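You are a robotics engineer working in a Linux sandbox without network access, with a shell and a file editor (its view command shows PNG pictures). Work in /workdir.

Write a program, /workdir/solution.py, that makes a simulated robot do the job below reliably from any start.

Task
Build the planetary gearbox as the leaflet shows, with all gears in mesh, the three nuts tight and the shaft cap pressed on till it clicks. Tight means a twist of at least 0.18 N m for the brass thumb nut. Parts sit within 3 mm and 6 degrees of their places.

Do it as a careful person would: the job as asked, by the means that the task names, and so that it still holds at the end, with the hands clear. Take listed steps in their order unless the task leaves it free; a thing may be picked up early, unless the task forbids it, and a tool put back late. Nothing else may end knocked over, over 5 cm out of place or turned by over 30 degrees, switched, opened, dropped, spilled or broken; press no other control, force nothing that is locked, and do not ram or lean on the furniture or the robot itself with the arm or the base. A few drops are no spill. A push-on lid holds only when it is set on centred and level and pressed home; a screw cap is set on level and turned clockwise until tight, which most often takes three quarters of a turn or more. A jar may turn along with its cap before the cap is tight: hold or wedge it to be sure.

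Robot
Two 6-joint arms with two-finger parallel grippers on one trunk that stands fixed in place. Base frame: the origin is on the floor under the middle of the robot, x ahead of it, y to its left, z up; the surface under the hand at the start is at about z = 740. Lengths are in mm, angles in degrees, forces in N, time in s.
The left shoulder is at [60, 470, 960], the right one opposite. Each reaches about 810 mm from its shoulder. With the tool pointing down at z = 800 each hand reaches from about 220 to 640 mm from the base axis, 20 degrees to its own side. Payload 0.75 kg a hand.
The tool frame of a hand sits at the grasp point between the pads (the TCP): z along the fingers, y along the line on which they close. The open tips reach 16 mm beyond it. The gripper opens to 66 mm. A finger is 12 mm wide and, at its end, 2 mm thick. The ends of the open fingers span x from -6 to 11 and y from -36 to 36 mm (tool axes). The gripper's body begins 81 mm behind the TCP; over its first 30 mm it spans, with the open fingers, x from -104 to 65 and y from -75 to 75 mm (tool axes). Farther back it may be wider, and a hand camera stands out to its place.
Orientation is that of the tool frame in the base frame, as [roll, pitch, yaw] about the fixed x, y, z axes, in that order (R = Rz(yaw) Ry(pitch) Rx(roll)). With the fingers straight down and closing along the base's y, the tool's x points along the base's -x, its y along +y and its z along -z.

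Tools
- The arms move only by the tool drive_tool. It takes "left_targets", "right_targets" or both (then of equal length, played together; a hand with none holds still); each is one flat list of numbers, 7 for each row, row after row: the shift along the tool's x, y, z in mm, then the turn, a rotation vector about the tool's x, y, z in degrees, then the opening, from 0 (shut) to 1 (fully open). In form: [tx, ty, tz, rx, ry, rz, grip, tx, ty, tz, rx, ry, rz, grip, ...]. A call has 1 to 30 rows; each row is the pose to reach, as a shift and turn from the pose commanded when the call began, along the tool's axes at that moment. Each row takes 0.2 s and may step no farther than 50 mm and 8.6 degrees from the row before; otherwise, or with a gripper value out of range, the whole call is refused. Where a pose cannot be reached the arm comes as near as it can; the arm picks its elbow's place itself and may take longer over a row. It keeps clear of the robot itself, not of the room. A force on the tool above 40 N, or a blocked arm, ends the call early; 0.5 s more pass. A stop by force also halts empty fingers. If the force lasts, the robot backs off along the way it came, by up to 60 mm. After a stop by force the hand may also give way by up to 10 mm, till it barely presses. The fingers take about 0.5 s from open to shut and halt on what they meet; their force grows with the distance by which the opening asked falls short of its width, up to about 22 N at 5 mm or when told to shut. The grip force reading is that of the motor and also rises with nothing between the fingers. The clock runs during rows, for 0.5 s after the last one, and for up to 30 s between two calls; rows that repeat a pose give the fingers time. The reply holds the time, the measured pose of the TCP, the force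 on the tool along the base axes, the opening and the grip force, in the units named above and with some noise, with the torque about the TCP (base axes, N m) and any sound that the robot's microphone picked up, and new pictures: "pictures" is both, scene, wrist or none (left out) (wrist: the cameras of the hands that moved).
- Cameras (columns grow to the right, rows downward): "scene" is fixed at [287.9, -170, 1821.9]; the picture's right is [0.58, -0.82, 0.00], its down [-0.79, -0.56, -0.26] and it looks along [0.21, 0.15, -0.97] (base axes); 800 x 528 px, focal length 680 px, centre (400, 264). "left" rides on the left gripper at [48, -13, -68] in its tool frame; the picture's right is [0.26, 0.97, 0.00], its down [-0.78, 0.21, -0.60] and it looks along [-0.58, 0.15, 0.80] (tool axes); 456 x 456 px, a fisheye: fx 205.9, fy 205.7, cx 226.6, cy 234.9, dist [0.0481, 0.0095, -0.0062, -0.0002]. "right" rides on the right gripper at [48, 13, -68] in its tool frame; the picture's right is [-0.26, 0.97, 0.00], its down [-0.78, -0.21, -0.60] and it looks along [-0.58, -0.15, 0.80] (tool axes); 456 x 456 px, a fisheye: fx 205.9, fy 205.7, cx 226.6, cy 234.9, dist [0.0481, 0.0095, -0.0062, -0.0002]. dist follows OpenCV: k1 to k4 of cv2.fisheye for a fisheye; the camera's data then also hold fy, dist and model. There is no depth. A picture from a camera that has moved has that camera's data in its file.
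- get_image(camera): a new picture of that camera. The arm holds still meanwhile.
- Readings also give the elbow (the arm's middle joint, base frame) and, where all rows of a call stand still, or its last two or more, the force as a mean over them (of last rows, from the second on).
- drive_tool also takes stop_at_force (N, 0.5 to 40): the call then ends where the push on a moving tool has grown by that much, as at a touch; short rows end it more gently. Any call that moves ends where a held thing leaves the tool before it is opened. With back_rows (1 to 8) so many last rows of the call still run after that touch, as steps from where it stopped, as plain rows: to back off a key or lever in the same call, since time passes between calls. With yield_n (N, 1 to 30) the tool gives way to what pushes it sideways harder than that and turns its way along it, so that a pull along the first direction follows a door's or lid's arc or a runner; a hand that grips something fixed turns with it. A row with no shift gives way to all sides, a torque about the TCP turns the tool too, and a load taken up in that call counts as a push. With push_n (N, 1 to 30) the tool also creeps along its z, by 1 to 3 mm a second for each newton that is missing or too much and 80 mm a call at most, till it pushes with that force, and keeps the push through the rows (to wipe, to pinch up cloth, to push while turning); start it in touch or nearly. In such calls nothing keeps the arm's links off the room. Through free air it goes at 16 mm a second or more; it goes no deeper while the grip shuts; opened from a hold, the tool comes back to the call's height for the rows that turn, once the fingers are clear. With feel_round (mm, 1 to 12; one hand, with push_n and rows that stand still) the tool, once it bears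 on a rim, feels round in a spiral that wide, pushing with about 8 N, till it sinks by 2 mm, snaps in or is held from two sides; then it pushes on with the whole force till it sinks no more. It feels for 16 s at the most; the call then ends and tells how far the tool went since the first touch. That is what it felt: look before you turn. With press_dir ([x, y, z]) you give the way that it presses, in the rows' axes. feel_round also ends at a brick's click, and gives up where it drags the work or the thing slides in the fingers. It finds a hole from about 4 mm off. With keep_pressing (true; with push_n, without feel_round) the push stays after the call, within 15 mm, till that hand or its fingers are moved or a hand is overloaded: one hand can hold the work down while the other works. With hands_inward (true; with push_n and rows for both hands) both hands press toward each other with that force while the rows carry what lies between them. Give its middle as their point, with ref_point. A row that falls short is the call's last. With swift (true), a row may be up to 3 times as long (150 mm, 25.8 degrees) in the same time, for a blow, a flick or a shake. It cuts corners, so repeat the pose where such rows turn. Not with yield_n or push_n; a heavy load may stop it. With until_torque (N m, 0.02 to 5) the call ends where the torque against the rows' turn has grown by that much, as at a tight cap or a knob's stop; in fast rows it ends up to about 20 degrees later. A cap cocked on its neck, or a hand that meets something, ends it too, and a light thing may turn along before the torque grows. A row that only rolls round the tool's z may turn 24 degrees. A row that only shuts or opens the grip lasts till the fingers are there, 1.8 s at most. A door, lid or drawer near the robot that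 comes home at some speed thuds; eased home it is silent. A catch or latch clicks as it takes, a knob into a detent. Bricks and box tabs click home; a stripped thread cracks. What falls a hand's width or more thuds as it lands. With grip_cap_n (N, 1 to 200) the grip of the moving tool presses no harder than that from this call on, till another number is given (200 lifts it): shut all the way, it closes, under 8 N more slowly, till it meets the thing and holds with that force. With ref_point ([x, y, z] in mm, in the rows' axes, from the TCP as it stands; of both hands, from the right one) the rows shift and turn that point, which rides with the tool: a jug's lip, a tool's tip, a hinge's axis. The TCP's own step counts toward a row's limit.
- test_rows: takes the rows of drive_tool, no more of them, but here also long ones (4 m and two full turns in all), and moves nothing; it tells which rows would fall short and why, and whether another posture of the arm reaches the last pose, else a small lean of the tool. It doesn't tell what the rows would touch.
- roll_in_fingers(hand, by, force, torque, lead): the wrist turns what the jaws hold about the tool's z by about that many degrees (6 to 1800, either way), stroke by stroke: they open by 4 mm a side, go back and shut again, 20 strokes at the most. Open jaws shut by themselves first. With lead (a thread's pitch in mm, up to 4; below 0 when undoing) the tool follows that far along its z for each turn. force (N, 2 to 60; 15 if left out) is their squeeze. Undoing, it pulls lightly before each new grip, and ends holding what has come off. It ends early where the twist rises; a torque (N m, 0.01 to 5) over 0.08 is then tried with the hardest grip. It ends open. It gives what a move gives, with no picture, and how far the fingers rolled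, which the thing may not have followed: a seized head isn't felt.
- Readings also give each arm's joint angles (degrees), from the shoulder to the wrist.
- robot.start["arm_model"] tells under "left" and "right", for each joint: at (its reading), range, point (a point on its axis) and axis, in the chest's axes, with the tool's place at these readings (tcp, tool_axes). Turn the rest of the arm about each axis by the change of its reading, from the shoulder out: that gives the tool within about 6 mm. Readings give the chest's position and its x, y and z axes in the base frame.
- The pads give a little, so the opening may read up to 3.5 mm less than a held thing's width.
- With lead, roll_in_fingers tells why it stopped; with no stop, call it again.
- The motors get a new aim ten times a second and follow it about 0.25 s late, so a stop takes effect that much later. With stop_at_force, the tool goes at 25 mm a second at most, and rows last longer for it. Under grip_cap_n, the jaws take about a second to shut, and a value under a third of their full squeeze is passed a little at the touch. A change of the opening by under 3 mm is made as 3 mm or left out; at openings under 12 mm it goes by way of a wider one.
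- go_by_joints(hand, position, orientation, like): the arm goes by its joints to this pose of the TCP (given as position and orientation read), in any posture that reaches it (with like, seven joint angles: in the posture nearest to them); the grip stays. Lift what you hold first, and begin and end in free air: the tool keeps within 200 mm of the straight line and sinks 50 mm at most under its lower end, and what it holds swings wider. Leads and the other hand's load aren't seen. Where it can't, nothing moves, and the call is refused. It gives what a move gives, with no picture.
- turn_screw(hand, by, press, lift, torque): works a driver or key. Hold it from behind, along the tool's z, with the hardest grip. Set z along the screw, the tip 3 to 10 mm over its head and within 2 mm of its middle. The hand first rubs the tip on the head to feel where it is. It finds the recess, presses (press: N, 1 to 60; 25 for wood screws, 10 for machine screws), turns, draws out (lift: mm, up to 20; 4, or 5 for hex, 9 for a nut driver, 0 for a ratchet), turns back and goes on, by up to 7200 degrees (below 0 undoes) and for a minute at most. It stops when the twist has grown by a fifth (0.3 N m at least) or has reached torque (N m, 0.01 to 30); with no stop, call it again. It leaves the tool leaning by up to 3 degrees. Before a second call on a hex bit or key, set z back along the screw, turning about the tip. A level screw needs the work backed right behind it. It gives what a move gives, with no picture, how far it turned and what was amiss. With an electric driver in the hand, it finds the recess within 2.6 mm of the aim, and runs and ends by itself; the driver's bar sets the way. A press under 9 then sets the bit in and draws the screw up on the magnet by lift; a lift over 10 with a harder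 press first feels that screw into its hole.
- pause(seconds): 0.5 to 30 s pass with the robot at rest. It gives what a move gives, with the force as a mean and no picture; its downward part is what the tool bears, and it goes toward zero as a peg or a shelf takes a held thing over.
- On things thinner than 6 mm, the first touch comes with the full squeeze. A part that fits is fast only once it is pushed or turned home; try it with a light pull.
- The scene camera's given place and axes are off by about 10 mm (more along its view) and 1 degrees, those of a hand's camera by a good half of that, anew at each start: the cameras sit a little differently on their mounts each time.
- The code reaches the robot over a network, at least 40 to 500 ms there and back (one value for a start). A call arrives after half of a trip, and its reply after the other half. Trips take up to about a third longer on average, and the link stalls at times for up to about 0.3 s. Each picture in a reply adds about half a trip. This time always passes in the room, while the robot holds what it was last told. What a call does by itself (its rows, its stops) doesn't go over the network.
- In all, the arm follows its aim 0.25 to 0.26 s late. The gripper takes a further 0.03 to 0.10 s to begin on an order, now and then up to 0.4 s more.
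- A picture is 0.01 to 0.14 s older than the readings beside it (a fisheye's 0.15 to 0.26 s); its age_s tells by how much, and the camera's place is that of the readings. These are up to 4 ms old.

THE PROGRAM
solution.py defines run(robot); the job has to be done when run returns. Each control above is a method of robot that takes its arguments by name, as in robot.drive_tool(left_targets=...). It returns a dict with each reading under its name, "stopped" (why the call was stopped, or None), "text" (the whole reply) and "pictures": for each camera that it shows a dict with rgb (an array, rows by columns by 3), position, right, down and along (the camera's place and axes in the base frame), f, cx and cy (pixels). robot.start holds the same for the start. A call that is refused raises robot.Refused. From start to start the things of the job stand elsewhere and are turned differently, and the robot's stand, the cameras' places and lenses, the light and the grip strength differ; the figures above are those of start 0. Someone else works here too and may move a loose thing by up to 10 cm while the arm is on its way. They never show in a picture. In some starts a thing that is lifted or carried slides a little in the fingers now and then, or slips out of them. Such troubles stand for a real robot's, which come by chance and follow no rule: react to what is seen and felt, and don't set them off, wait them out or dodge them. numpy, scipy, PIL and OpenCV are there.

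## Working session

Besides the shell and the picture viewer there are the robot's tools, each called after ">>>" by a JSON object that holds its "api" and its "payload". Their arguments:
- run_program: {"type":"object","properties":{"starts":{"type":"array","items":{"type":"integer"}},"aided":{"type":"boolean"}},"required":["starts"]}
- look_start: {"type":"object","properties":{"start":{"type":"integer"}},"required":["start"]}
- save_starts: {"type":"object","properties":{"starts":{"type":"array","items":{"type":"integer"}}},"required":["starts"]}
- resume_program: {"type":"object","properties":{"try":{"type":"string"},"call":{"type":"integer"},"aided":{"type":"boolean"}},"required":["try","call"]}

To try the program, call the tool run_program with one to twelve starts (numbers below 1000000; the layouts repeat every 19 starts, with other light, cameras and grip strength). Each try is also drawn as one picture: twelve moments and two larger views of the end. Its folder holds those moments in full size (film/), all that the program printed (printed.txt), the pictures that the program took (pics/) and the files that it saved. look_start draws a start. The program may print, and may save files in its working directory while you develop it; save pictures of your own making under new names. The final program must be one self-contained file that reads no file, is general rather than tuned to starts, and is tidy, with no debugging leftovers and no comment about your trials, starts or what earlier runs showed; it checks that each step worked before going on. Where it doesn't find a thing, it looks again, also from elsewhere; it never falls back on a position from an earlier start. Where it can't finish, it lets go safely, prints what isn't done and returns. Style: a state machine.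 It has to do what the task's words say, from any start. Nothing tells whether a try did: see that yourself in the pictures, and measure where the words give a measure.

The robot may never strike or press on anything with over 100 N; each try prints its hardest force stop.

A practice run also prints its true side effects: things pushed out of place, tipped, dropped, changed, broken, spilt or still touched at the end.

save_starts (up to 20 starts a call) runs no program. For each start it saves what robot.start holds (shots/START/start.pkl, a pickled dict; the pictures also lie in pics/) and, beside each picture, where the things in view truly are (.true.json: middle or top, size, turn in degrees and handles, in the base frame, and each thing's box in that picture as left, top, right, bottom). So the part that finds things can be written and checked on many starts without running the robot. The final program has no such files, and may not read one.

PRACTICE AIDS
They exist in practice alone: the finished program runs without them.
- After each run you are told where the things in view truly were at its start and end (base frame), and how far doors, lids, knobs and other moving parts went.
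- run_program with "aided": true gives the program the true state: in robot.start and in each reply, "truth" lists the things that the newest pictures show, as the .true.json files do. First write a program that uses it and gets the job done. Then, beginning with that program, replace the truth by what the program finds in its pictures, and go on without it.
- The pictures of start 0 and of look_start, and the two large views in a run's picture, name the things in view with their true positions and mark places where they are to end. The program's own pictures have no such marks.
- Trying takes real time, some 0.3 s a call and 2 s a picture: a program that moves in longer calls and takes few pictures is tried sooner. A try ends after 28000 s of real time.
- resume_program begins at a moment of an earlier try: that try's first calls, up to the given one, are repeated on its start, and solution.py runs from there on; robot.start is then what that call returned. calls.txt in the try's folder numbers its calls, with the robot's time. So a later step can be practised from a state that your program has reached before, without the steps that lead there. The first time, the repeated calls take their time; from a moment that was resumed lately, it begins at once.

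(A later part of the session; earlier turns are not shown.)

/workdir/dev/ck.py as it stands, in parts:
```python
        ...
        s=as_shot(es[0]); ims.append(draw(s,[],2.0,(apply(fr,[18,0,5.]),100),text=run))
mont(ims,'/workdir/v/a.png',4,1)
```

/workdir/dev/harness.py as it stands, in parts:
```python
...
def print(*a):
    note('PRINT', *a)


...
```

>>> {"api": "run_program", "payload": {"starts": [1012,1013,1014,1015,1016,1017,1018,1019,1020,1021,1022,1023], "aided": false}}

```text
start 1012: the program ran to its end; ended at 2712 s after 1336 calls; force stops 0; side effects: none; picture: runs/063_start1012/film.png
truly, at the start (base frame, mm): steel dowel middle [430.0, 250.0, 763.0], turned -90.0 degrees; planet gear middle [440.0, 495.0, 759.0], turned -90.0 degrees; steel dowel middle [488.0, 250.0, 763.0], turned -90.0 degrees; planet gear middle [348.0, 281.0, 747.0], turned 170.0 degrees; steel dowel middle [546.0, 250.0, 763.0], turned -90.0 degrees; planet gear middle [435.0, 302.0, 755.0], turned 7.0 degrees; blue bearing middle [510.0, 500.0, 757.0], turned -90.0 degrees; blue bearing middle [510.0, 440.0, 757.0], turned -90.0 degrees; blue bearing middle [510.0, 380.0, 757.0], turned -90.0 degrees; blue bearing middle [510.0, 320.0, 757.0], turned -90.0 degrees; sun gear middle [640.0, 310.0, 780.0], turned -90.0 degrees; ring gear middle [707.0, 452.0, 756.0], turned -176.0 degrees; three-armed cover middle [601.0, -220.0, 761.0], turned -90.0 degrees; hand crank middle [635.0, -59.0, 765.0], turned -90.0 degrees; brass thumb nut middle [359.0, -144.0, 747.0], turned -61.0 degrees; brass thumb nut middle [435.0, -105.0, 758.0], turned -90.0 degrees
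truly, at the end (base frame, mm): steel dowel middle [502.0, 84.0, 775.0], turned -129.0 degrees; planet gear middle [502.0, 84.0, 778.0], turned -177.0 degrees; steel dowel middle [505.0, 146.0, 775.0], turned 125.0 degrees; planet gear middle [505.0, 146.0, 778.0], turned -114.0 degrees; steel dowel middle [557.0, 113.0, 775.0], turned -102.0 degrees; planet gear middle [558.0, 112.0, 778.0], turned -35.0 degrees; sun gear middle [522.0, 114.0, 792.0], turned -123.0 degrees; ring gear middle [521.0, 114.0, 778.0], turned 136.0 degrees; three-armed cover middle [503.0, 115.0, 797.0], turned -92.0 degrees; hand crank middle [532.0, 98.0, 820.0], turned -59.0 degrees; brass thumb nut middle [561.0, 178.0, 809.0], turned -20.0 degrees; brass thumb nut middle [447.0, 117.0, 809.0], turned -66.0 degrees; brass thumb nut middle [557.0, 48.0, 809.0], turned -59.0 degrees; shaft cap middle [522.0, 114.0, 822.0], turned 121.0 degrees; gearbox base middle [522.0, 114.0, 779.0], turned -92.0 degrees; gearbox kit board middle [545.0, 110.0, 752.0], turned -90.0 degrees
nut: it is not above its seat
The gearbox is built.

start 1013: the program ran to its end; ended at 2836 s after 1349 calls; force stops 0; side effects: none; picture: runs/063_start1013/film.png
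truly, at the start (base frame, mm): steel dowel middle [480.0, 100.0, 763.0], turned -90.0 degrees; planet gear middle [436.0, 60.0, 755.0], turned -7.0 degrees; steel dowel middle [538.0, 100.0, 763.0], turned -90.0 degrees; planet gear middle [490.0, 270.0, 759.0], turned -90.0 degrees; steel dowel middle [596.0, 100.0, 763.0], turned -90.0 degrees; planet gear middle [425.0, 136.0, 752.0], turned -165.0 degrees; blue bearing middle [560.0, 350.0, 757.0], turned -90.0 degrees; blue bearing middle [560.0, 290.0, 757.0], turned -90.0 degrees; blue bearing middle [560.0, 230.0, 757.0], turned -90.0 degrees; blue bearing middle [560.0, 170.0, 757.0], turned -90.0 degrees; sun gear middle [690.0, 160.0, 780.0], turned -90.0 degrees; ring gear middle [756.0, 325.0, 755.0], turned -177.0 degrees; three-armed cover middle [651.0, -370.0, 761.0], turned -90.0 degrees; hand crank middle [685.0, -208.0, 765.0], turned -90.0 degrees; brass thumb nut middle [485.0, -190.0, 758.0], turned -90.0 degrees; brass thumb nut middle [485.0, -255.0, 758.0], turned -90.0 degrees
truly, at the end (base frame, mm): steel dowel middle [604.0, -33.0, 775.0], turned -131.0 degrees; planet gear middle [603.0, -33.0, 778.0], turned -100.0 degrees; steel dowel middle [549.0, -62.0, 775.0], turned -178.0 degrees; planet gear middle [548.0, -62.0, 778.0], turned -139.0 degrees; steel dowel middle [551.0, 0.0, 775.0], turned -125.0 degrees; planet gear middle [550.0, 0.0, 778.0], turned -96.0 degrees; sun gear middle [568.0, -32.0, 792.0], turned -96.0 degrees; ring gear middle [567.0, -33.0, 778.0], turned 143.0 degrees; three-armed cover middle [549.0, -31.0, 797.0], turned -92.0 degrees; hand crank middle [565.0, -52.0, 819.0], turned -96.0 degrees; brass thumb nut middle [608.0, 32.0, 809.0], turned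 -88.0 degrees; brass thumb nut middle [493.0, -29.0, 809.0], turned -86.0 degrees; brass thumb nut middle [603.0, -98.0, 809.0], turned -21.0 degrees; shaft cap middle [568.0, -33.0, 823.0], turned -23.0 degrees
bearing: the fingers have not got it
cap: it is not between the fingers
cap: it has been moved
The gearbox is built.

start 1014: the program ran to its end; ended at 3195 s after 1354 calls; force stops 0; side effects: none; picture: runs/063_start1014/film.png
truly, at the start (base frame, mm): steel dowel middle [430.0, 250.0, 763.0], turned -90.0 degrees; planet gear middle [440.0, 495.0, 759.0], turned -90.0 degrees; steel dowel middle [488.0, 250.0, 763.0], turned -90.0 degrees; planet gear middle [440.0, 420.0, 759.0], turned -90.0 degrees; steel dowel middle [546.0, 250.0, 763.0], turned -90.0 degrees; planet gear middle [372.0, 253.0, 752.0], turned 145.0 degrees; blue bearing middle [510.0, 500.0, 757.0], turned -90.0 degrees; blue bearing middle [510.0, 440.0, 757.0], turned -90.0 degrees; blue bearing middle [510.0, 380.0, 757.0], turned -90.0 degrees; blue bearing middle [510.0, 320.0, 757.0], turned -90.0 degrees; sun gear middle [640.0, 310.0, 780.0], turned -90.0 degrees; ring gear middle [692.0, 479.0, 755.0], turned 114.0 degrees; three-armed cover middle [601.0, -220.0, 761.0], turned -90.0 degrees; hand crank middle [675.0, 92.0, 765.0], turned 95.0 degrees; brass thumb nut middle [386.0, -148.0, 755.0], turned -113.0 degrees; brass thumb nut middle [435.0, -105.0, 758.0], turned -90.0 degrees
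truly, at the end (base frame, mm): steel dowel middle [496.0, 84.0, 775.0], turned -89.0 degrees; planet gear middle [495.0, 85.0, 778.0], turned -154.0 degrees; steel dowel middle [501.0, 146.0, 775.0], turned -114.0 degrees; planet gear middle [501.0, 147.0, 778.0], turned -110.0 degrees; steel dowel middle [552.0, 111.0, 775.0], turned -141.0 degrees; planet gear middle [553.0, 111.0, 778.0], turned 110.0 degrees; sun gear middle [517.0, 114.0, 792.0], turned -130.0 degrees; ring gear middle [516.0, 115.0, 778.0], turned 56.0 degrees; three-armed cover middle [525.0, 97.0, 797.0], turned 25.0 degrees; hand crank middle [499.0, 116.0, 820.0], turned 171.0 degrees; brass thumb nut middle [442.0, 120.0, 809.0], turned -157.0 degrees; brass thumb nut middle [559.0, 175.0, 809.0], turned -104.0 degrees; brass thumb nut middle [549.0, 46.0, 809.0], turned -35.0 degrees; shaft cap middle [517.0, 114.0, 822.0], turned 4.0 degrees; gearbox base middle [517.0, 114.0, 779.0], turned -95.0 degrees; gearbox kit board middle [544.0, 110.0, 752.0], turned -90.0 degrees
nut: its edges do not show clearly
The gearbox is built.

start 1015: the program ran to its end; ended at 2124 s after 908 calls; force stops 1, the hardest at 40 N; side effects: none; picture: runs/063_start1015/film.png
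truly, at the start (base frame, mm): steel dowel middle [430.0, 150.0, 763.0], turned -90.0 degrees; planet gear middle [440.0, 395.0, 759.0], turned -90.0 degrees; steel dowel middle [488.0, 150.0, 763.0], turned -90.0 degrees; planet gear middle [360.0, 152.0, 747.0], turned 81.0 degrees; steel dowel middle [546.0, 150.0, 763.0], turned -90.0 degrees; planet gear middle [440.0, 245.0, 759.0], turned -90.0 degrees; blue bearing middle [510.0, 400.0, 757.0], turned -90.0 degrees; blue bearing middle [510.0, 340.0, 757.0], turned -90.0 degrees; blue bearing middle [510.0, 280.0, 757.0], turned -90.0 degrees; blue bearing middle [510.0, 220.0, 757.0], turned -90.0 degrees; sun gear middle [640.0, 210.0, 780.0], turned -90.0 degrees; ring gear middle [697.0, 341.0, 757.0], turned -82.0 degrees; three-armed cover middle [601.0, -320.0, 761.0], turned -90.0 degrees; hand crank middle [695.0, -107.0, 765.0], turned 94.0 degrees; brass thumb nut middle [435.0, -140.0, 758.0], turned -90.0 degrees; brass thumb nut middle [435.0, -205.0, 758.0], turned -90.0 degrees
truly, at the end (base frame, mm): steel dowel middle [443.0, -57.0, 775.0], turned -24.0 degrees; planet gear middle [443.0, -57.0, 778.0], turned -1.0 degrees; steel dowel middle [395.0, -17.0, 775.0], turned -56.0 degrees; planet gear middle [454.0, 4.0, 778.0], turned 77.0 degrees; steel dowel middle [454.0, 4.0, 775.0], turned -91.0 degrees; planet gear middle [396.0, -17.0, 778.0], turned -42.0 degrees; sun gear middle [431.0, -24.0, 792.0], turned -48.0 degrees; ring gear middle [432.0, -24.0, 778.0], turned -71.0 degrees; three-armed cover middle [418.0, -39.0, 797.0], turned -40.0 degrees; hand crank middle [694.0, -107.0, 765.0], turned 94.0 degrees; brass thumb nut middle [405.0, 47.0, 809.0], turned -71.0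 degrees; brass thumb nut middle [382.0, -81.0, 815.0], turned -21.0 degrees; brass thumb nut middle [580.0, -109.0, 755.0], turned -165.0 degrees; shaft cap middle [391.0, -392.0, 755.0], turned 19.0 degrees; gearbox base middle [430.0, -24.0, 779.0], turned -40.0 degrees
nut: the base is not where it was
nut: stopped in row 6 (right hand): the held thing left the tool
nut: stopped in row 6 (right hand): the force on the tool passed its limit at 40 N (the readings are from after the stop)
nut: the base is not where it was
nut: the base is not in sight
nut: stopped in row 3 (right hand): the held thing left the tool
nut: the base is not where it was
nut: stopped in row 6 (right hand): the held thing left the tool
nut: it is not where it was
nut: the base is not where it was
nut: the base is not in sight
nut: the base is not in sight
nut: the base is not in sight
nut: the base is not in sight
nut: the base is not in sight
Not done: the nut at [-75.0, 0.0] on the base
Not done: the nut at [38.0, -65.0] on the base
Not done: the crank at [0.0, 0.0] on the base
Not done: the cap at [0.0, 0.0] on the base

start 1016: the program ran to its end; ended at 3033 s after 1429 calls; force stops 0; side effects: none; picture: runs/063_start1016/film.png
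truly, at the start (base frame, mm): steel dowel middle [430.0, 150.0, 763.0], turned -90.0 degrees; planet gear middle [440.0, 395.0, 759.0], turned -90.0 degrees; steel dowel middle [488.0, 150.0, 763.0], turned -90.0 degrees; planet gear middle [440.0, 320.0, 759.0], turned -90.0 degrees; steel dowel middle [546.0, 150.0, 763.0], turned -90.0 degrees; planet gear middle [345.0, 167.0, 747.0], turned 145.0 degrees; blue bearing middle [510.0, 400.0, 757.0], turned -90.0 degrees; blue bearing middle [510.0, 340.0, 757.0], turned -90.0 degrees; blue bearing middle [510.0, 280.0, 757.0], turned -90.0 degrees; blue bearing middle [510.0, 220.0, 757.0], turned -90.0 degrees; sun gear middle [640.0, 210.0, 780.0], turned -90.0 degrees; ring gear middle [624.0, 368.0, 760.0], turned 30.0 degrees; three-armed cover middle [601.0, -320.0, 761.0], turned -90.0 degrees; hand crank middle [635.0, -159.0, 765.0], turned -90.0 degrees; brass thumb nut middle [435.0, -140.0, 758.0], turned -90.0 degrees; brass thumb nut middle [435.0, -205.0, 758.0], turned -90.0 degrees
truly, at the end (base frame, mm): steel dowel middle [500.0, -29.0, 775.0], turned 144.0 degrees; planet gear middle [500.0, -29.0, 778.0], turned -135.0 degrees; steel dowel middle [510.0, 32.0, 775.0], turned 174.0 degrees; planet gear middle [510.0, 32.0, 778.0], turned -95.0 degrees; steel dowel middle [558.0, -7.0, 775.0], turned -132.0 degrees; planet gear middle [558.0, -6.0, 778.0], turned 49.0 degrees; sun gear middle [522.0, -1.0, 792.0], turned -115.0 degrees; ring gear middle [522.0, 0.0, 778.0], turned -14.0 degrees; three-armed cover middle [504.0, 1.0, 797.0], turned -99.0 degrees; hand crank middle [504.0, -3.0, 820.0], turned -174.0 degrees; brass thumb nut middle [570.0, 57.0, 809.0], turned -113.0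 degrees; brass thumb nut middle [449.0, 11.0, 809.0], turned -102.0 degrees; brass thumb nut middle [549.0, -71.0, 809.0], turned -42.0 degrees; shaft cap middle [522.0, -1.0, 822.0], turned 27.0 degrees
planet gear: it cannot be seated as it is held
planet gear: it does not go in
nut: stopped in row 23 (right hand): the held thing left the tool
cap: it has been moved
The gearbox is built.

start 1017: the program ran to its end; ended at 3514 s after 1549 calls; force stops 0; side effects: none; picture: runs/063_start1017/film.png
truly, at the start (base frame, mm): steel dowel middle [430.0, 150.0, 763.0], turned -90.0 degrees; planet gear middle [449.0, 360.0, 755.0], turned -165.0 degrees; steel dowel middle [488.0, 150.0, 763.0], turned -90.0 degrees; planet gear middle [461.0, 292.0, 755.0], turned -21.0 degrees; steel dowel middle [546.0, 150.0, 763.0], turned -90.0 degrees; planet gear middle [346.0, 174.0, 747.0], turned -55.0 degrees; blue bearing middle [510.0, 400.0, 757.0], turned -90.0 degrees; blue bearing middle [510.0, 340.0, 757.0], turned -90.0 degrees; blue bearing middle [510.0, 280.0, 757.0], turned -90.0 degrees; blue bearing middle [510.0, 220.0, 757.0], turned -90.0 degrees; sun gear middle [640.0, 210.0, 780.0], turned -90.0 degrees; ring gear middle [686.0, 402.0, 755.0], turned -163.0 degrees; three-armed cover middle [601.0, -320.0, 761.0], turned -90.0 degrees; hand crank middle [635.0, -159.0, 765.0], turned -90.0 degrees; brass thumb nut middle [435.0, -140.0, 758.0], turned -90.0 degrees; brass thumb nut middle [435.0, -205.0, 758.0], turned -90.0 degrees
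truly, at the end (base frame, mm): steel dowel middle [492.0, -23.0, 775.0], turned 170.0 degrees; planet gear middle [491.0, -23.0, 778.0], turned -153.0 degrees; steel dowel middle [504.0, 38.0, 775.0], turned 83.0 degrees; planet gear middle [504.0, 38.0, 778.0], turned -28.0 degrees; steel dowel middle [551.0, -3.0, 775.0], turned -144.0 degrees; planet gear middle [551.0, -3.0, 778.0], turned -132.0 degrees; sun gear middle [516.0, 4.0, 792.0], turned -102.0 degrees; ring gear middle [515.0, 4.0, 778.0], turned 145.0 degrees; three-armed cover middle [498.0, 8.0, 797.0], turned -101.0 degrees; hand crank middle [511.0, -15.0, 819.0], turned -102.0 degrees; brass thumb nut middle [565.0, 60.0, 809.0], turned -63.0 degrees; brass thumb nut middle [442.0, 18.0, 809.0], turned -91.0 degrees; brass thumb nut middle [540.0, -67.0, 809.0], turned -13.0 degrees; shaft cap middle [515.0, 3.0, 824.0], turned -22.0 degrees
planet gear: it has shifted in the fingers
planet gear: it cannot be seated as it is held
Unsure: nut 2 was not felt to reach 0.18 N m
The gearbox is built.

start 1018: the program ran to its end; ended at 2956 s after 1341 calls; force stops 0; side effects: none; picture: runs/063_start1018/film.png
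truly, at the start (base frame, mm): steel dowel middle [430.0, 250.0, 763.0], turned -90.0 degrees; planet gear middle [440.0, 495.0, 759.0], turned -90.0 degrees; steel dowel middle [488.0, 250.0, 763.0], turned -90.0 degrees; planet gear middle [440.0, 420.0, 759.0], turned -90.0 degrees; planet gear middle [351.0, 251.0, 747.0], turned 58.0 degrees; blue bearing middle [510.0, 500.0, 757.0], turned -90.0 degrees; blue bearing middle [510.0, 440.0, 757.0], turned -90.0 degrees; blue bearing middle [510.0, 380.0, 757.0], turned -90.0 degrees; blue bearing middle [510.0, 320.0, 757.0], turned -90.0 degrees; sun gear middle [640.0, 310.0, 780.0], turned -90.0 degrees; ring gear middle [695.0, 462.0, 757.0], turned -59.0 degrees; three-armed cover middle [601.0, -220.0, 761.0], turned -90.0 degrees; hand crank middle [635.0, -58.0, 765.0], turned -90.0 degrees; brass thumb nut middle [435.0, -149.0, 755.0], turned -2.0 degrees; brass thumb nut middle [435.0, -105.0, 758.0], turned -90.0 degrees; brass thumb nut middle [437.0, -211.0, 755.0], turned 133.0 degrees
truly, at the end (base frame, mm): steel dowel middle [494.0, 83.0, 775.0], turned -78.0 degrees; planet gear middle [494.0, 84.0, 778.0], turned -58.0 degrees; steel dowel middle [498.0, 145.0, 775.0], turned 179.0 degrees; planet gear middle [498.0, 146.0, 778.0], turned -116.0 degrees; steel dowel middle [550.0, 111.0, 775.0], turned 70.0 degrees; planet gear middle [550.0, 112.0, 778.0], turned -136.0 degrees; sun gear middle [514.0, 114.0, 792.0], turned -121.0 degrees; ring gear middle [513.0, 114.0, 778.0], turned -105.0 degrees; three-armed cover middle [522.0, 97.0, 797.0], turned 27.0 degrees; hand crank middle [523.0, 97.0, 820.0], turned -61.0 degrees; brass thumb nut middle [555.0, 176.0, 809.0], turned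 -27.0 degrees; brass thumb nut middle [548.0, 46.0, 809.0], turned -75.0 degrees; brass thumb nut middle [439.0, 117.0, 809.0], turned -134.0 degrees; shaft cap middle [514.0, 114.0, 822.0], turned -107.0 degrees; gearbox base middle [514.0, 113.0, 779.0], turned -93.0 degrees; gearbox kit board middle [544.0, 110.0, 752.0], turned -90.0 degrees
bearing: stopped in row 5 (left hand): the held thing left the tool
The gearbox is built.

start 1019: the program ran to its end; ended at 3137 s after 1455 calls; force stops 0; side effects: none; picture: runs/063_start1019/film.png
truly, at the start (base frame, mm): steel dowel middle [430.0, 150.0, 763.0], turned -90.0 degrees; planet gear middle [464.0, 412.0, 755.0], turned -93.0 degrees; steel dowel middle [488.0, 150.0, 763.0], turned -90.0 degrees; planet gear middle [357.0, 110.0, 747.0], turned 97.0 degrees; steel dowel middle [546.0, 150.0, 763.0], turned -90.0 degrees; planet gear middle [376.0, 188.0, 752.0], turned 115.0 degrees; blue bearing middle [510.0, 400.0, 757.0], turned -90.0 degrees; blue bearing middle [510.0, 340.0, 757.0], turned -90.0 degrees; blue bearing middle [510.0, 280.0, 757.0], turned -90.0 degrees; blue bearing middle [510.0, 220.0, 757.0], turned -90.0 degrees; sun gear middle [640.0, 210.0, 780.0], turned -90.0 degrees; ring gear middle [644.0, 410.0, 758.0], turned 162.0 degrees; three-armed cover middle [601.0, -320.0, 761.0], turned -90.0 degrees; hand crank middle [635.0, -158.0, 765.0], turned -90.0 degrees; brass thumb nut middle [371.0, -248.0, 747.0], turned -90.0 degrees; brass thumb nut middle [435.0, -205.0, 758.0], turned -90.0 degrees
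truly, at the end (base frame, mm): steel dowel middle [498.0, -17.0, 775.0], turned 179.0 degrees; planet gear middle [498.0, -16.0, 778.0], turned -149.0 degrees; planet gear middle [551.0, 15.0, 778.0], turned 49.0 degrees; steel dowel middle [551.0, 15.0, 775.0], turned -112.0 degrees; planet gear middle [496.0, 45.0, 778.0], turned -167.0 degrees; sun gear middle [515.0, 15.0, 792.0], turned -100.0 degrees; ring gear middle [514.0, 14.0, 778.0], turned 101.0 degrees; three-armed cover middle [496.0, 14.0, 797.0], turned -89.0 degrees; hand crank middle [634.0, -158.0, 765.0], turned -90.0 degrees; brass thumb nut middle [440.0, 13.0, 809.0], turned 171.0 degrees; brass thumb nut middle [551.0, 80.0, 809.0], turned -70.0 degrees; brass thumb nut middle [554.0, -50.0, 809.0], turned 146.0 degrees; shaft cap middle [451.0, -280.0, 755.0], turned -94.0 degrees
nut: stopped in row 3 (right hand): the held thing left the tool
nut: it does not sit right
nut: it does not sit right
nut: it does not sit right
nut: it does not sit right
nut: it does not sit right
nut: it does not sit right
nut: it does not sit right
nut: it does not sit right
nut: it does not sit right
nut: it is not between the fingers
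nut: it does not sit right
nut: it is not where it was
nut: it does not sit right
nut: it does not sit right
Not done: the nut at [38.0, -65.0] on the base
Not done: the crank at [0.0, 0.0] on the base
Not done: the cap at [0.0, 0.0] on the base
Unsure: nut 1 was not felt to reach 0.18 N m

start 1020: the program ran to its end; ended at 2276 s after 888 calls; force stops 1, the hardest at 48 N; side effects: none; picture: runs/063_start1020/film.png
truly, at the start (base frame, mm): steel dowel middle [430.0, 150.0, 763.0], turned -90.0 degrees; planet gear middle [440.0, 395.0, 759.0], turned -90.0 degrees; steel dowel middle [488.0, 150.0, 763.0], turned -90.0 degrees; planet gear middle [416.0, 194.0, 755.0], turned -178.0 degrees; steel dowel middle [546.0, 150.0, 763.0], turned -90.0 degrees; planet gear middle [333.0, 193.0, 747.0], turned 142.0 degrees; blue bearing middle [510.0, 400.0, 757.0], turned -90.0 degrees; blue bearing middle [510.0, 340.0, 757.0], turned -90.0 degrees; blue bearing middle [510.0, 280.0, 757.0], turned -90.0 degrees; blue bearing middle [510.0, 220.0, 757.0], turned -90.0 degrees; sun gear middle [640.0, 210.0, 780.0], turned -90.0 degrees; ring gear middle [657.0, 318.0, 758.0], turned 80.0 degrees; three-armed cover middle [601.0, -320.0, 761.0], turned -90.0 degrees; hand crank middle [635.0, -158.0, 765.0], turned -90.0 degrees; brass thumb nut middle [435.0, -140.0, 758.0], turned -90.0 degrees; brass thumb nut middle [435.0, -205.0, 758.0], turned -90.0 degrees
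truly, at the end (base frame, mm): steel dowel middle [508.0, -22.0, 775.0], turned -129.0 degrees; planet gear middle [508.0, -22.0, 778.0], turned -50.0 degrees; steel dowel middle [509.0, 40.0, 775.0], turned 147.0 degrees; planet gear middle [509.0, 40.0, 778.0], turned -154.0 degrees; planet gear middle [563.0, 8.0, 778.0], turned 68.0 degrees; sun gear middle [527.0, 9.0, 792.0], turned -101.0 degrees; ring gear middle [527.0, 8.0, 778.0], turned 85.0 degrees; three-armed cover middle [507.0, 9.0, 797.0], turned -92.0 degrees; hand crank middle [635.0, -159.0, 765.0], turned -90.0 degrees; brass thumb nut middle [467.0, -76.0, 761.0], turned -85.0 degrees; brass thumb nut middle [436.0, -206.0, 758.0], turned -90.0 degrees; brass thumb nut middle [355.0, -275.0, 747.0], turned -179.0 degrees; shaft cap middle [413.0, -387.0, 755.0], turned -53.0 degrees
nut: stopped in row 5 (left hand): the held thing left the tool
nut: its edges do not show clearly
nut: it has been moved
nut: its edges do not show clearly
nut: its edges do not show clearly
nut: its edges do not show clearly
nut: its edges do not show clearly
nut: it is not between the fingers
nut: its edges do not show clearly
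nut: its edges do not show clearly
nut: its edges do not show clearly
nut: its edges do not show clearly
nut: its edges do not show clearly
nut: its edges do not show clearly
nut: stopped in row 7 (left hand): the force on the tool passed its limit at 48 N (the readings are from after the stop)
Not done: the nut at [38.0, 65.0] on the base
Not done: the nut at [-75.0, 0.0] on the base
Not done: the nut at [38.0, -65.0] on the base
Not done: the crank at [0.0, 0.0] on the base
Not done: the cap at [0.0, 0.0] on the base

start 1021: the program ran to its end; ended at 3193 s after 1411 calls; force stops 0; side effects: none; picture: runs/063_start1021/film.png
truly, at the start (base frame, mm): steel dowel middle [430.0, 250.0, 763.0], turned -90.0 degrees; planet gear middle [440.0, 495.0, 759.0], turned -90.0 degrees; steel dowel middle [488.0, 250.0, 763.0], turned -90.0 degrees; planet gear middle [377.0, 209.0, 753.0], turned 177.0 degrees; steel dowel middle [682.0, 151.0, 763.0], turned 29.0 degrees; planet gear middle [379.0, 290.0, 753.0], turned 138.0 degrees; blue bearing middle [510.0, 440.0, 757.0], turned -90.0 degrees; blue bearing middle [510.0, 380.0, 757.0], turned -90.0 degrees; blue bearing middle [510.0, 320.0, 757.0], turned -90.0 degrees; sun gear middle [640.0, 310.0, 780.0], turned -90.0 degrees; ring gear middle [697.0, 431.0, 757.0], turned -23.0 degrees; three-armed cover middle [601.0, -220.0, 761.0], turned -90.0 degrees; hand crank middle [635.0, -59.0, 765.0], turned -90.0 degrees; brass thumb nut middle [367.0, -144.0, 747.0], turned 171.0 degrees; brass thumb nut middle [432.0, -145.0, 755.0], turned 80.0 degrees; brass thumb nut middle [462.0, -204.0, 755.0], turned 114.0 degrees
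truly, at the end (base frame, mm): steel dowel middle [484.0, 86.0, 775.0], turned 175.0 degrees; planet gear middle [484.0, 86.0, 778.0], turned -158.0 degrees; steel dowel middle [541.0, 113.0, 775.0], turned -171.0 degrees; planet gear middle [541.0, 112.0, 778.0], turned 121.0 degrees; steel dowel middle [489.0, 148.0, 775.0], turned -7.0 degrees; planet gear middle [489.0, 149.0, 778.0], turned -137.0 degrees; sun gear middle [505.0, 116.0, 792.0], turned -124.0 degrees; ring gear middle [504.0, 115.0, 778.0], turned -100.0 degrees; three-armed cover middle [512.0, 98.0, 797.0], turned 26.0 degrees; hand crank middle [513.0, 99.0, 820.0], turned -62.0 degrees; brass thumb nut middle [547.0, 177.0, 809.0], turned 53.0 degrees; brass thumb nut middle [430.0, 121.0, 809.0], turned 5.0 degrees; brass thumb nut middle [537.0, 48.0, 809.0], turned 101.0 degrees; shaft cap middle [505.0, 116.0, 822.0], turned 74.0 degrees; gearbox base middle [505.0, 115.0, 779.0], turned -94.0 degrees; gearbox kit board middle [544.0, 111.0, 752.0], turned -90.0 degrees
crank: it cannot be seated as it is held
The gearbox is built.

start 1022: the program ran to its end; ended at 3261 s after 1332 calls; force stops 0; side effects: none; picture: runs/063_start1022/film.png
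truly, at the start (base frame, mm): steel dowel middle [430.0, 150.0, 763.0], turned -90.0 degrees; planet gear middle [440.0, 395.0, 759.0], turned -90.0 degrees; steel dowel middle [488.0, 150.0, 763.0], turned -90.0 degrees; planet gear middle [457.0, 218.0, 755.0], turned 172.0 degrees; steel dowel middle [546.0, 150.0, 763.0], turned -90.0 degrees; planet gear middle [376.0, 167.0, 753.0], turned -141.0 degrees; blue bearing middle [510.0, 400.0, 757.0], turned -90.0 degrees; blue bearing middle [510.0, 340.0, 757.0], turned -90.0 degrees; blue bearing middle [510.0, 280.0, 757.0], turned -90.0 degrees; blue bearing middle [510.0, 220.0, 757.0], turned -90.0 degrees; sun gear middle [640.0, 210.0, 780.0], turned -90.0 degrees; ring gear middle [703.0, 341.0, 757.0], turned 154.0 degrees; three-armed cover middle [601.0, -320.0, 761.0], turned -90.0 degrees; hand crank middle [635.0, -159.0, 765.0], turned -90.0 degrees; brass thumb nut middle [435.0, -140.0, 758.0], turned -90.0 degrees; brass thumb nut middle [376.0, -247.0, 749.0], turned -163.0 degrees
truly, at the end (base frame, mm): steel dowel middle [498.0, -25.0, 775.0], turned -167.0 degrees; planet gear middle [498.0, -25.0, 778.0], turned -30.0 degrees; steel dowel middle [499.0, 37.0, 775.0], turned 138.0 degrees; planet gear middle [499.0, 37.0, 778.0], turned 150.0 degrees; steel dowel middle [552.0, 6.0, 775.0], turned -138.0 degrees; planet gear middle [553.0, 5.0, 778.0], turned 152.0 degrees; sun gear middle [516.0, 6.0, 792.0], turned -104.0 degrees; ring gear middle [516.0, 7.0, 778.0], turned 119.0 degrees; three-armed cover middle [498.0, 6.0, 797.0], turned -91.0 degrees; hand crank middle [531.0, -7.0, 820.0], turned -42.0 degrees; brass thumb nut middle [555.0, 71.0, 809.0], turned -102.0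 degrees; brass thumb nut middle [442.0, 6.0, 809.0], turned 76.0 degrees; brass thumb nut middle [554.0, -59.0, 809.0], turned -32.0 degrees; shaft cap middle [516.0, 6.0, 822.0], turned 22.0 degrees
nut: stopped in row 5 (left hand): the held thing left the tool
nut: its edges do not show clearly
The gearbox is built.

start 1023: the program ran to its end; ended at 3671 s after 1695 calls; force stops 0; side effects: none; picture: runs/063_start1023/film.png
truly, at the start (base frame, mm): steel dowel middle [430.0, 250.0, 763.0], turned -90.0 degrees; planet gear middle [440.0, 495.0, 759.0], turned -90.0 degrees; steel dowel middle [488.0, 250.0, 763.0], turned -90.0 degrees; planet gear middle [440.0, 420.0, 759.0], turned -90.0 degrees; steel dowel middle [668.0, 149.0, 763.0], turned -88.0 degrees; planet gear middle [362.0, 239.0, 747.0], turned -6.0 degrees; blue bearing middle [510.0, 500.0, 757.0], turned -90.0 degrees; blue bearing middle [510.0, 440.0, 757.0], turned -90.0 degrees; blue bearing middle [510.0, 380.0, 757.0], turned -90.0 degrees; blue bearing middle [510.0, 320.0, 757.0], turned -90.0 degrees; sun gear middle [640.0, 310.0, 780.0], turned -90.0 degrees; ring gear middle [646.0, 430.0, 760.0], turned 25.0 degrees; three-armed cover middle [601.0, -220.0, 761.0], turned -90.0 degrees; hand crank middle [635.0, -59.0, 765.0], turned -90.0 degrees; brass thumb nut middle [435.0, -40.0, 758.0], turned -90.0 degrees; brass thumb nut middle [435.0, -105.0, 758.0], turned -90.0 degrees
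truly, at the end (base frame, mm): steel dowel middle [495.0, 91.0, 775.0], turned 169.0 degrees; planet gear middle [495.0, 91.0, 778.0], turned -76.0 degrees; steel dowel middle [495.0, 154.0, 775.0], turned -109.0 degrees; planet gear middle [549.0, 121.0, 778.0], turned -138.0 degrees; steel dowel middle [549.0, 122.0, 775.0], turned -160.0 degrees; planet gear middle [495.0, 153.0, 778.0], turned 68.0 degrees; sun gear middle [514.0, 123.0, 792.0], turned -117.0 degrees; ring gear middle [512.0, 121.0, 778.0], turned -22.0 degrees; three-armed cover middle [523.0, 106.0, 797.0], turned 29.0 degrees; hand crank middle [524.0, 107.0, 820.0], turned -57.0 degrees; brass thumb nut middle [551.0, 187.0, 809.0], turned -48.0 degrees; brass thumb nut middle [438.0, 123.0, 809.0], turned -64.0 degrees; brass thumb nut middle [550.0, 57.0, 809.0], turned 125.0 degrees; shaft cap middle [514.0, 123.0, 822.0], turned -141.0 degrees; gearbox base middle [513.0, 122.0, 779.0], turned -91.0 degrees; gearbox kit board middle [544.0, 111.0, 752.0], turned -90.0 degrees
planet gear: it does not sit right
nut: stopped in row 5 (left hand): the held thing left the tool
nut: stopped in row 5 (left hand): the held thing left the tool
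nut: stopped in row 5 (left hand): the held thing left the tool
nut: stopped in row 5 (left hand): the held thing left the tool
Unsure: nut 2 was not felt to reach 0.18 N m
Unsure: nut 3 was not felt to reach 0.18 N m
The gearbox is built.
```

```bash
cd /workdir; ls runs/063_start1015 runs/063_start1015/film; ls runs/063_start1015/pics | tail -5; ls runs/063_start1015/pics | wc -l; tail -5 runs/063_start1015/calls.txt | cut -c1-400; for s in 1012 1015 1016 1018 1019 1020 1022 1023; do echo $s; grep -n -i "stop\|left the" runs/063_start$s/calls.txt | cut -c1-200; done
```

```text
runs/063_start1015:
calls.txt
film
film.png
pics
printed.txt
solution.py

runs/063_start1015/film:
00_0s.png
01_47s.png
02_100s.png
03_204s.png
04_320s.png
05_498s.png
06_721s.png
07_896s.png
08_1107s.png
09_1443s.png
10_1782s.png
11_2124s.png
964_right.png
965_right.json
965_right.png
966_right.json
966_right.png
624
904 2114.8 s drive_tool
905 2115.8 s drive_tool
906 2118.0 s drive_tool
907 2119.8 s drive_tool
908 2123.5 s drive_tool
1012
1015
1016
1018
1019
1020
1022
1023
```

View /workdir/runs/063_start1015/film.png

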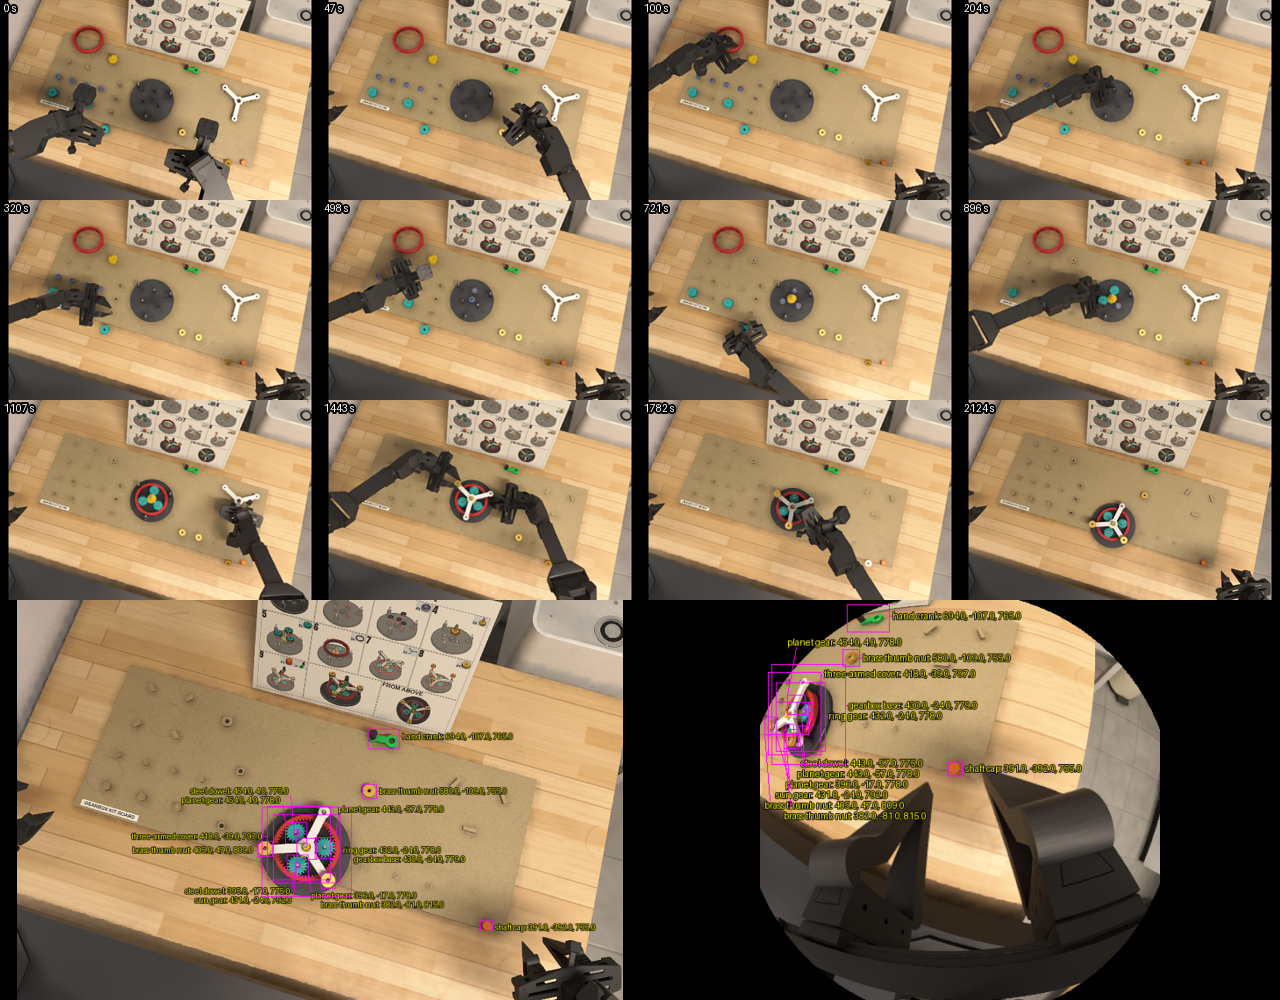

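```bash
cd /workdir && cat runs/063_start1015/pics/900_right.json | cut -c1-900; ls runs/063_start1015/pics | sed 's/\..*//' | uniq | tr '\n' ' '; echo; sed -n 1,3p runs/063_start1015/calls.txt; cat runs/063_start1015/printed.txt | head -5
```

```text
000_left 000_right 000_scene 005_left 006_left 008_left 009_left 011_left 012_left 014_left 015_left 017_left 020_right 021_right 023_right 024_right 026_right 027_right 029_right 030_right 032_right 035_left 036_left 038_left 039_left 041_left 042_left 044_left 045_left 047_left 050_right 051_right 053_right 054_right 055_right 057_right 058_right 059_right 061_right 067_left 068_left 069_left 072_left 073_left 080_left 081_left 084_left 108_left 109_left 111_left 112_left 113_left 114_left 115_left 117_left 123_left 124_left 127_left 156_left 158_left 159_left 160_left 161_left 162_left 163_left 165_left 172_left 173_left 175_left 191_left 193_left 194_left 196_left 198_left 199_left 201_left 202_left 209_left 210_left 212_left 223_left 224_left 225_left 226_left 227_left 228_left 230_left 231_left 237_left 238_left 240_left 256_left 257_left 258_left 261_left 262_left 263_left 264_left 265_left 270_left 271_left 274_left 298_left 299_left 300_left 303_left 304_left 305_left 307_left 308_left 314_left 315_left 317_left 335_left 336_left 337_left 338_left 339_left 340_left 341_left 342_left 349_left 350_left 352_left 373_left 374_left 375_left 379_right 380_right 381_right 387_left 388_left 389_left 390_left 392_left 399_left 400_left 402_left 431_left 432_left 433_left 437_left 438_left 439_left 440_left 441_left 447_left 448_left 450_left 468_left 469_left 470_left 471_left 472_left 473_left 474_left 475_left 482_left 483_left 485_left 503_left 504_left 505_left 508_left 509_left 510_left 512_left 513_left 519_left 520_left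 522_left 542_left 543_left 544_left 548_right 549_right 550_right 551_right 552_right 561_right 562_right 564_right 585_right 586_right 587_right 592_left 593_left 594_left 595_left 596_left 601_left 602_left 604_left 624_left 627_left 647_left 648_left 649_left 650_left 659_left 674_left 682_left 690_left 698_left 707_left 715_left 723_left 732_left 740_left 748_left 756_left 764_left 773_left 781_left 785_left 790_left 794_left 798_left 802_left 811_left 813_right 814_right 815_right 817_right 818_right 824_right 825_right 827_right 844_right 850_right 851_right 852_right 853_right 854_right 855_right 856_right 857_right 861_right 867_right 868_right 870_right 871_right 872_right 873_right 874_right 875_right 876_right 878_right 879_right 880_right 881_right 882_right 890_right 891_right 895_right 896_right 897_right 899_left 900_left 901_left 902_left 903_left 904_left 905_left 906_left 907_left 909_right 910_right 911_right 912_right 913_right 914_right 915_right 916_right 917_right 919_right 920_right 921_right 924_right 925_right 926_right 928_left 929_left 930_left 931_left 932_left 933_left 934_left 935_left 936_left 938_right 939_right 940_right 941_right 942_right 943_right 944_right 945_right 946_right 947_right 948_right 949_right 950_right 951_right 958_right 959_right 961_right 962_right 963_right 964_right 965_right 966_right 
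1 5.2 s drive_tool
2 10.7 s drive_tool
3 13.6 s drive_tool
nut: the base is not where it was
nut: stopped in row 6 (right hand): the held thing left the tool
nut: stopped in row 6 (right hand): the force on the tool passed its limit at 40 N (the readings are from after the stop)
nut: the base is not where it was
nut: the base is not in sightcat: runs/063_start1015/pics/900_right.json: No such file or directory
```

```bash
cd /workdir && cat runs/063_start1015/pics/900_left.json | tr -d ' \n' | cut -c1-900; echo; cat > dev/mont.py <<'E'
import sys,glob,os,cv2,numpy as np,json
# mont.py run_dir lo hi cols scale [x0 y0 x1 y1]
d,lo,hi,cols,sc=sys.argv[1],int(sys.argv[2]),int(sys.argv[3]),int(sys.argv[4]),float(sys.argv[5])
crop=list(map(int,sys.argv[6:10])) or [40,20,420,400]
ims=[]
for f in sorted(glob.glob(f'/workdir/runs/{d}/pics/*.png'),key=lambda f:int(os.path.basename(f).split('_')[0])):
    n=int(os.path.basename(f).split('_')[0])
    if lo<=n<=hi:
        im=cv2.imread(f)[crop[1]:crop[3],crop[0]:crop[2]]
        im=cv2.resize(im,None,fx=sc,fy=sc,interpolation=cv2.INTER_AREA if sc<1 else cv2.INTER_CUBIC)
        cv2.putText(im,os.path.basename(f)[:-4][:len(str(n))+2],(3,14),0,0.5,(0,255,255),1)
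        ims.append(im)
while len(ims)%cols: ims.append(ims[0]*0)
cv2.imwrite('/workdir/v/a.png',np.vstack([np.hstack(ims[i:i+cols]) for i in range(0,len(ims),cols)]))
print(len(ims))
E
python3 dev/mont.py 063_start1015 798 882 7 0.62
```

```text
{"position":[279.1,111.2,964.7],"right":[-0.8941,-0.3966,0.2079],"down":[-0.3948,0.9173,0.052],"along":[-0.2114,-0.0356,-0.9768],"f":205.9,"cx":226.6,"cy":234.9,"fy":205.7,"dist":[0.0481,0.0095,-0.0062,-0.0002],"model":"fisheye","age_s":0.251}

35
```

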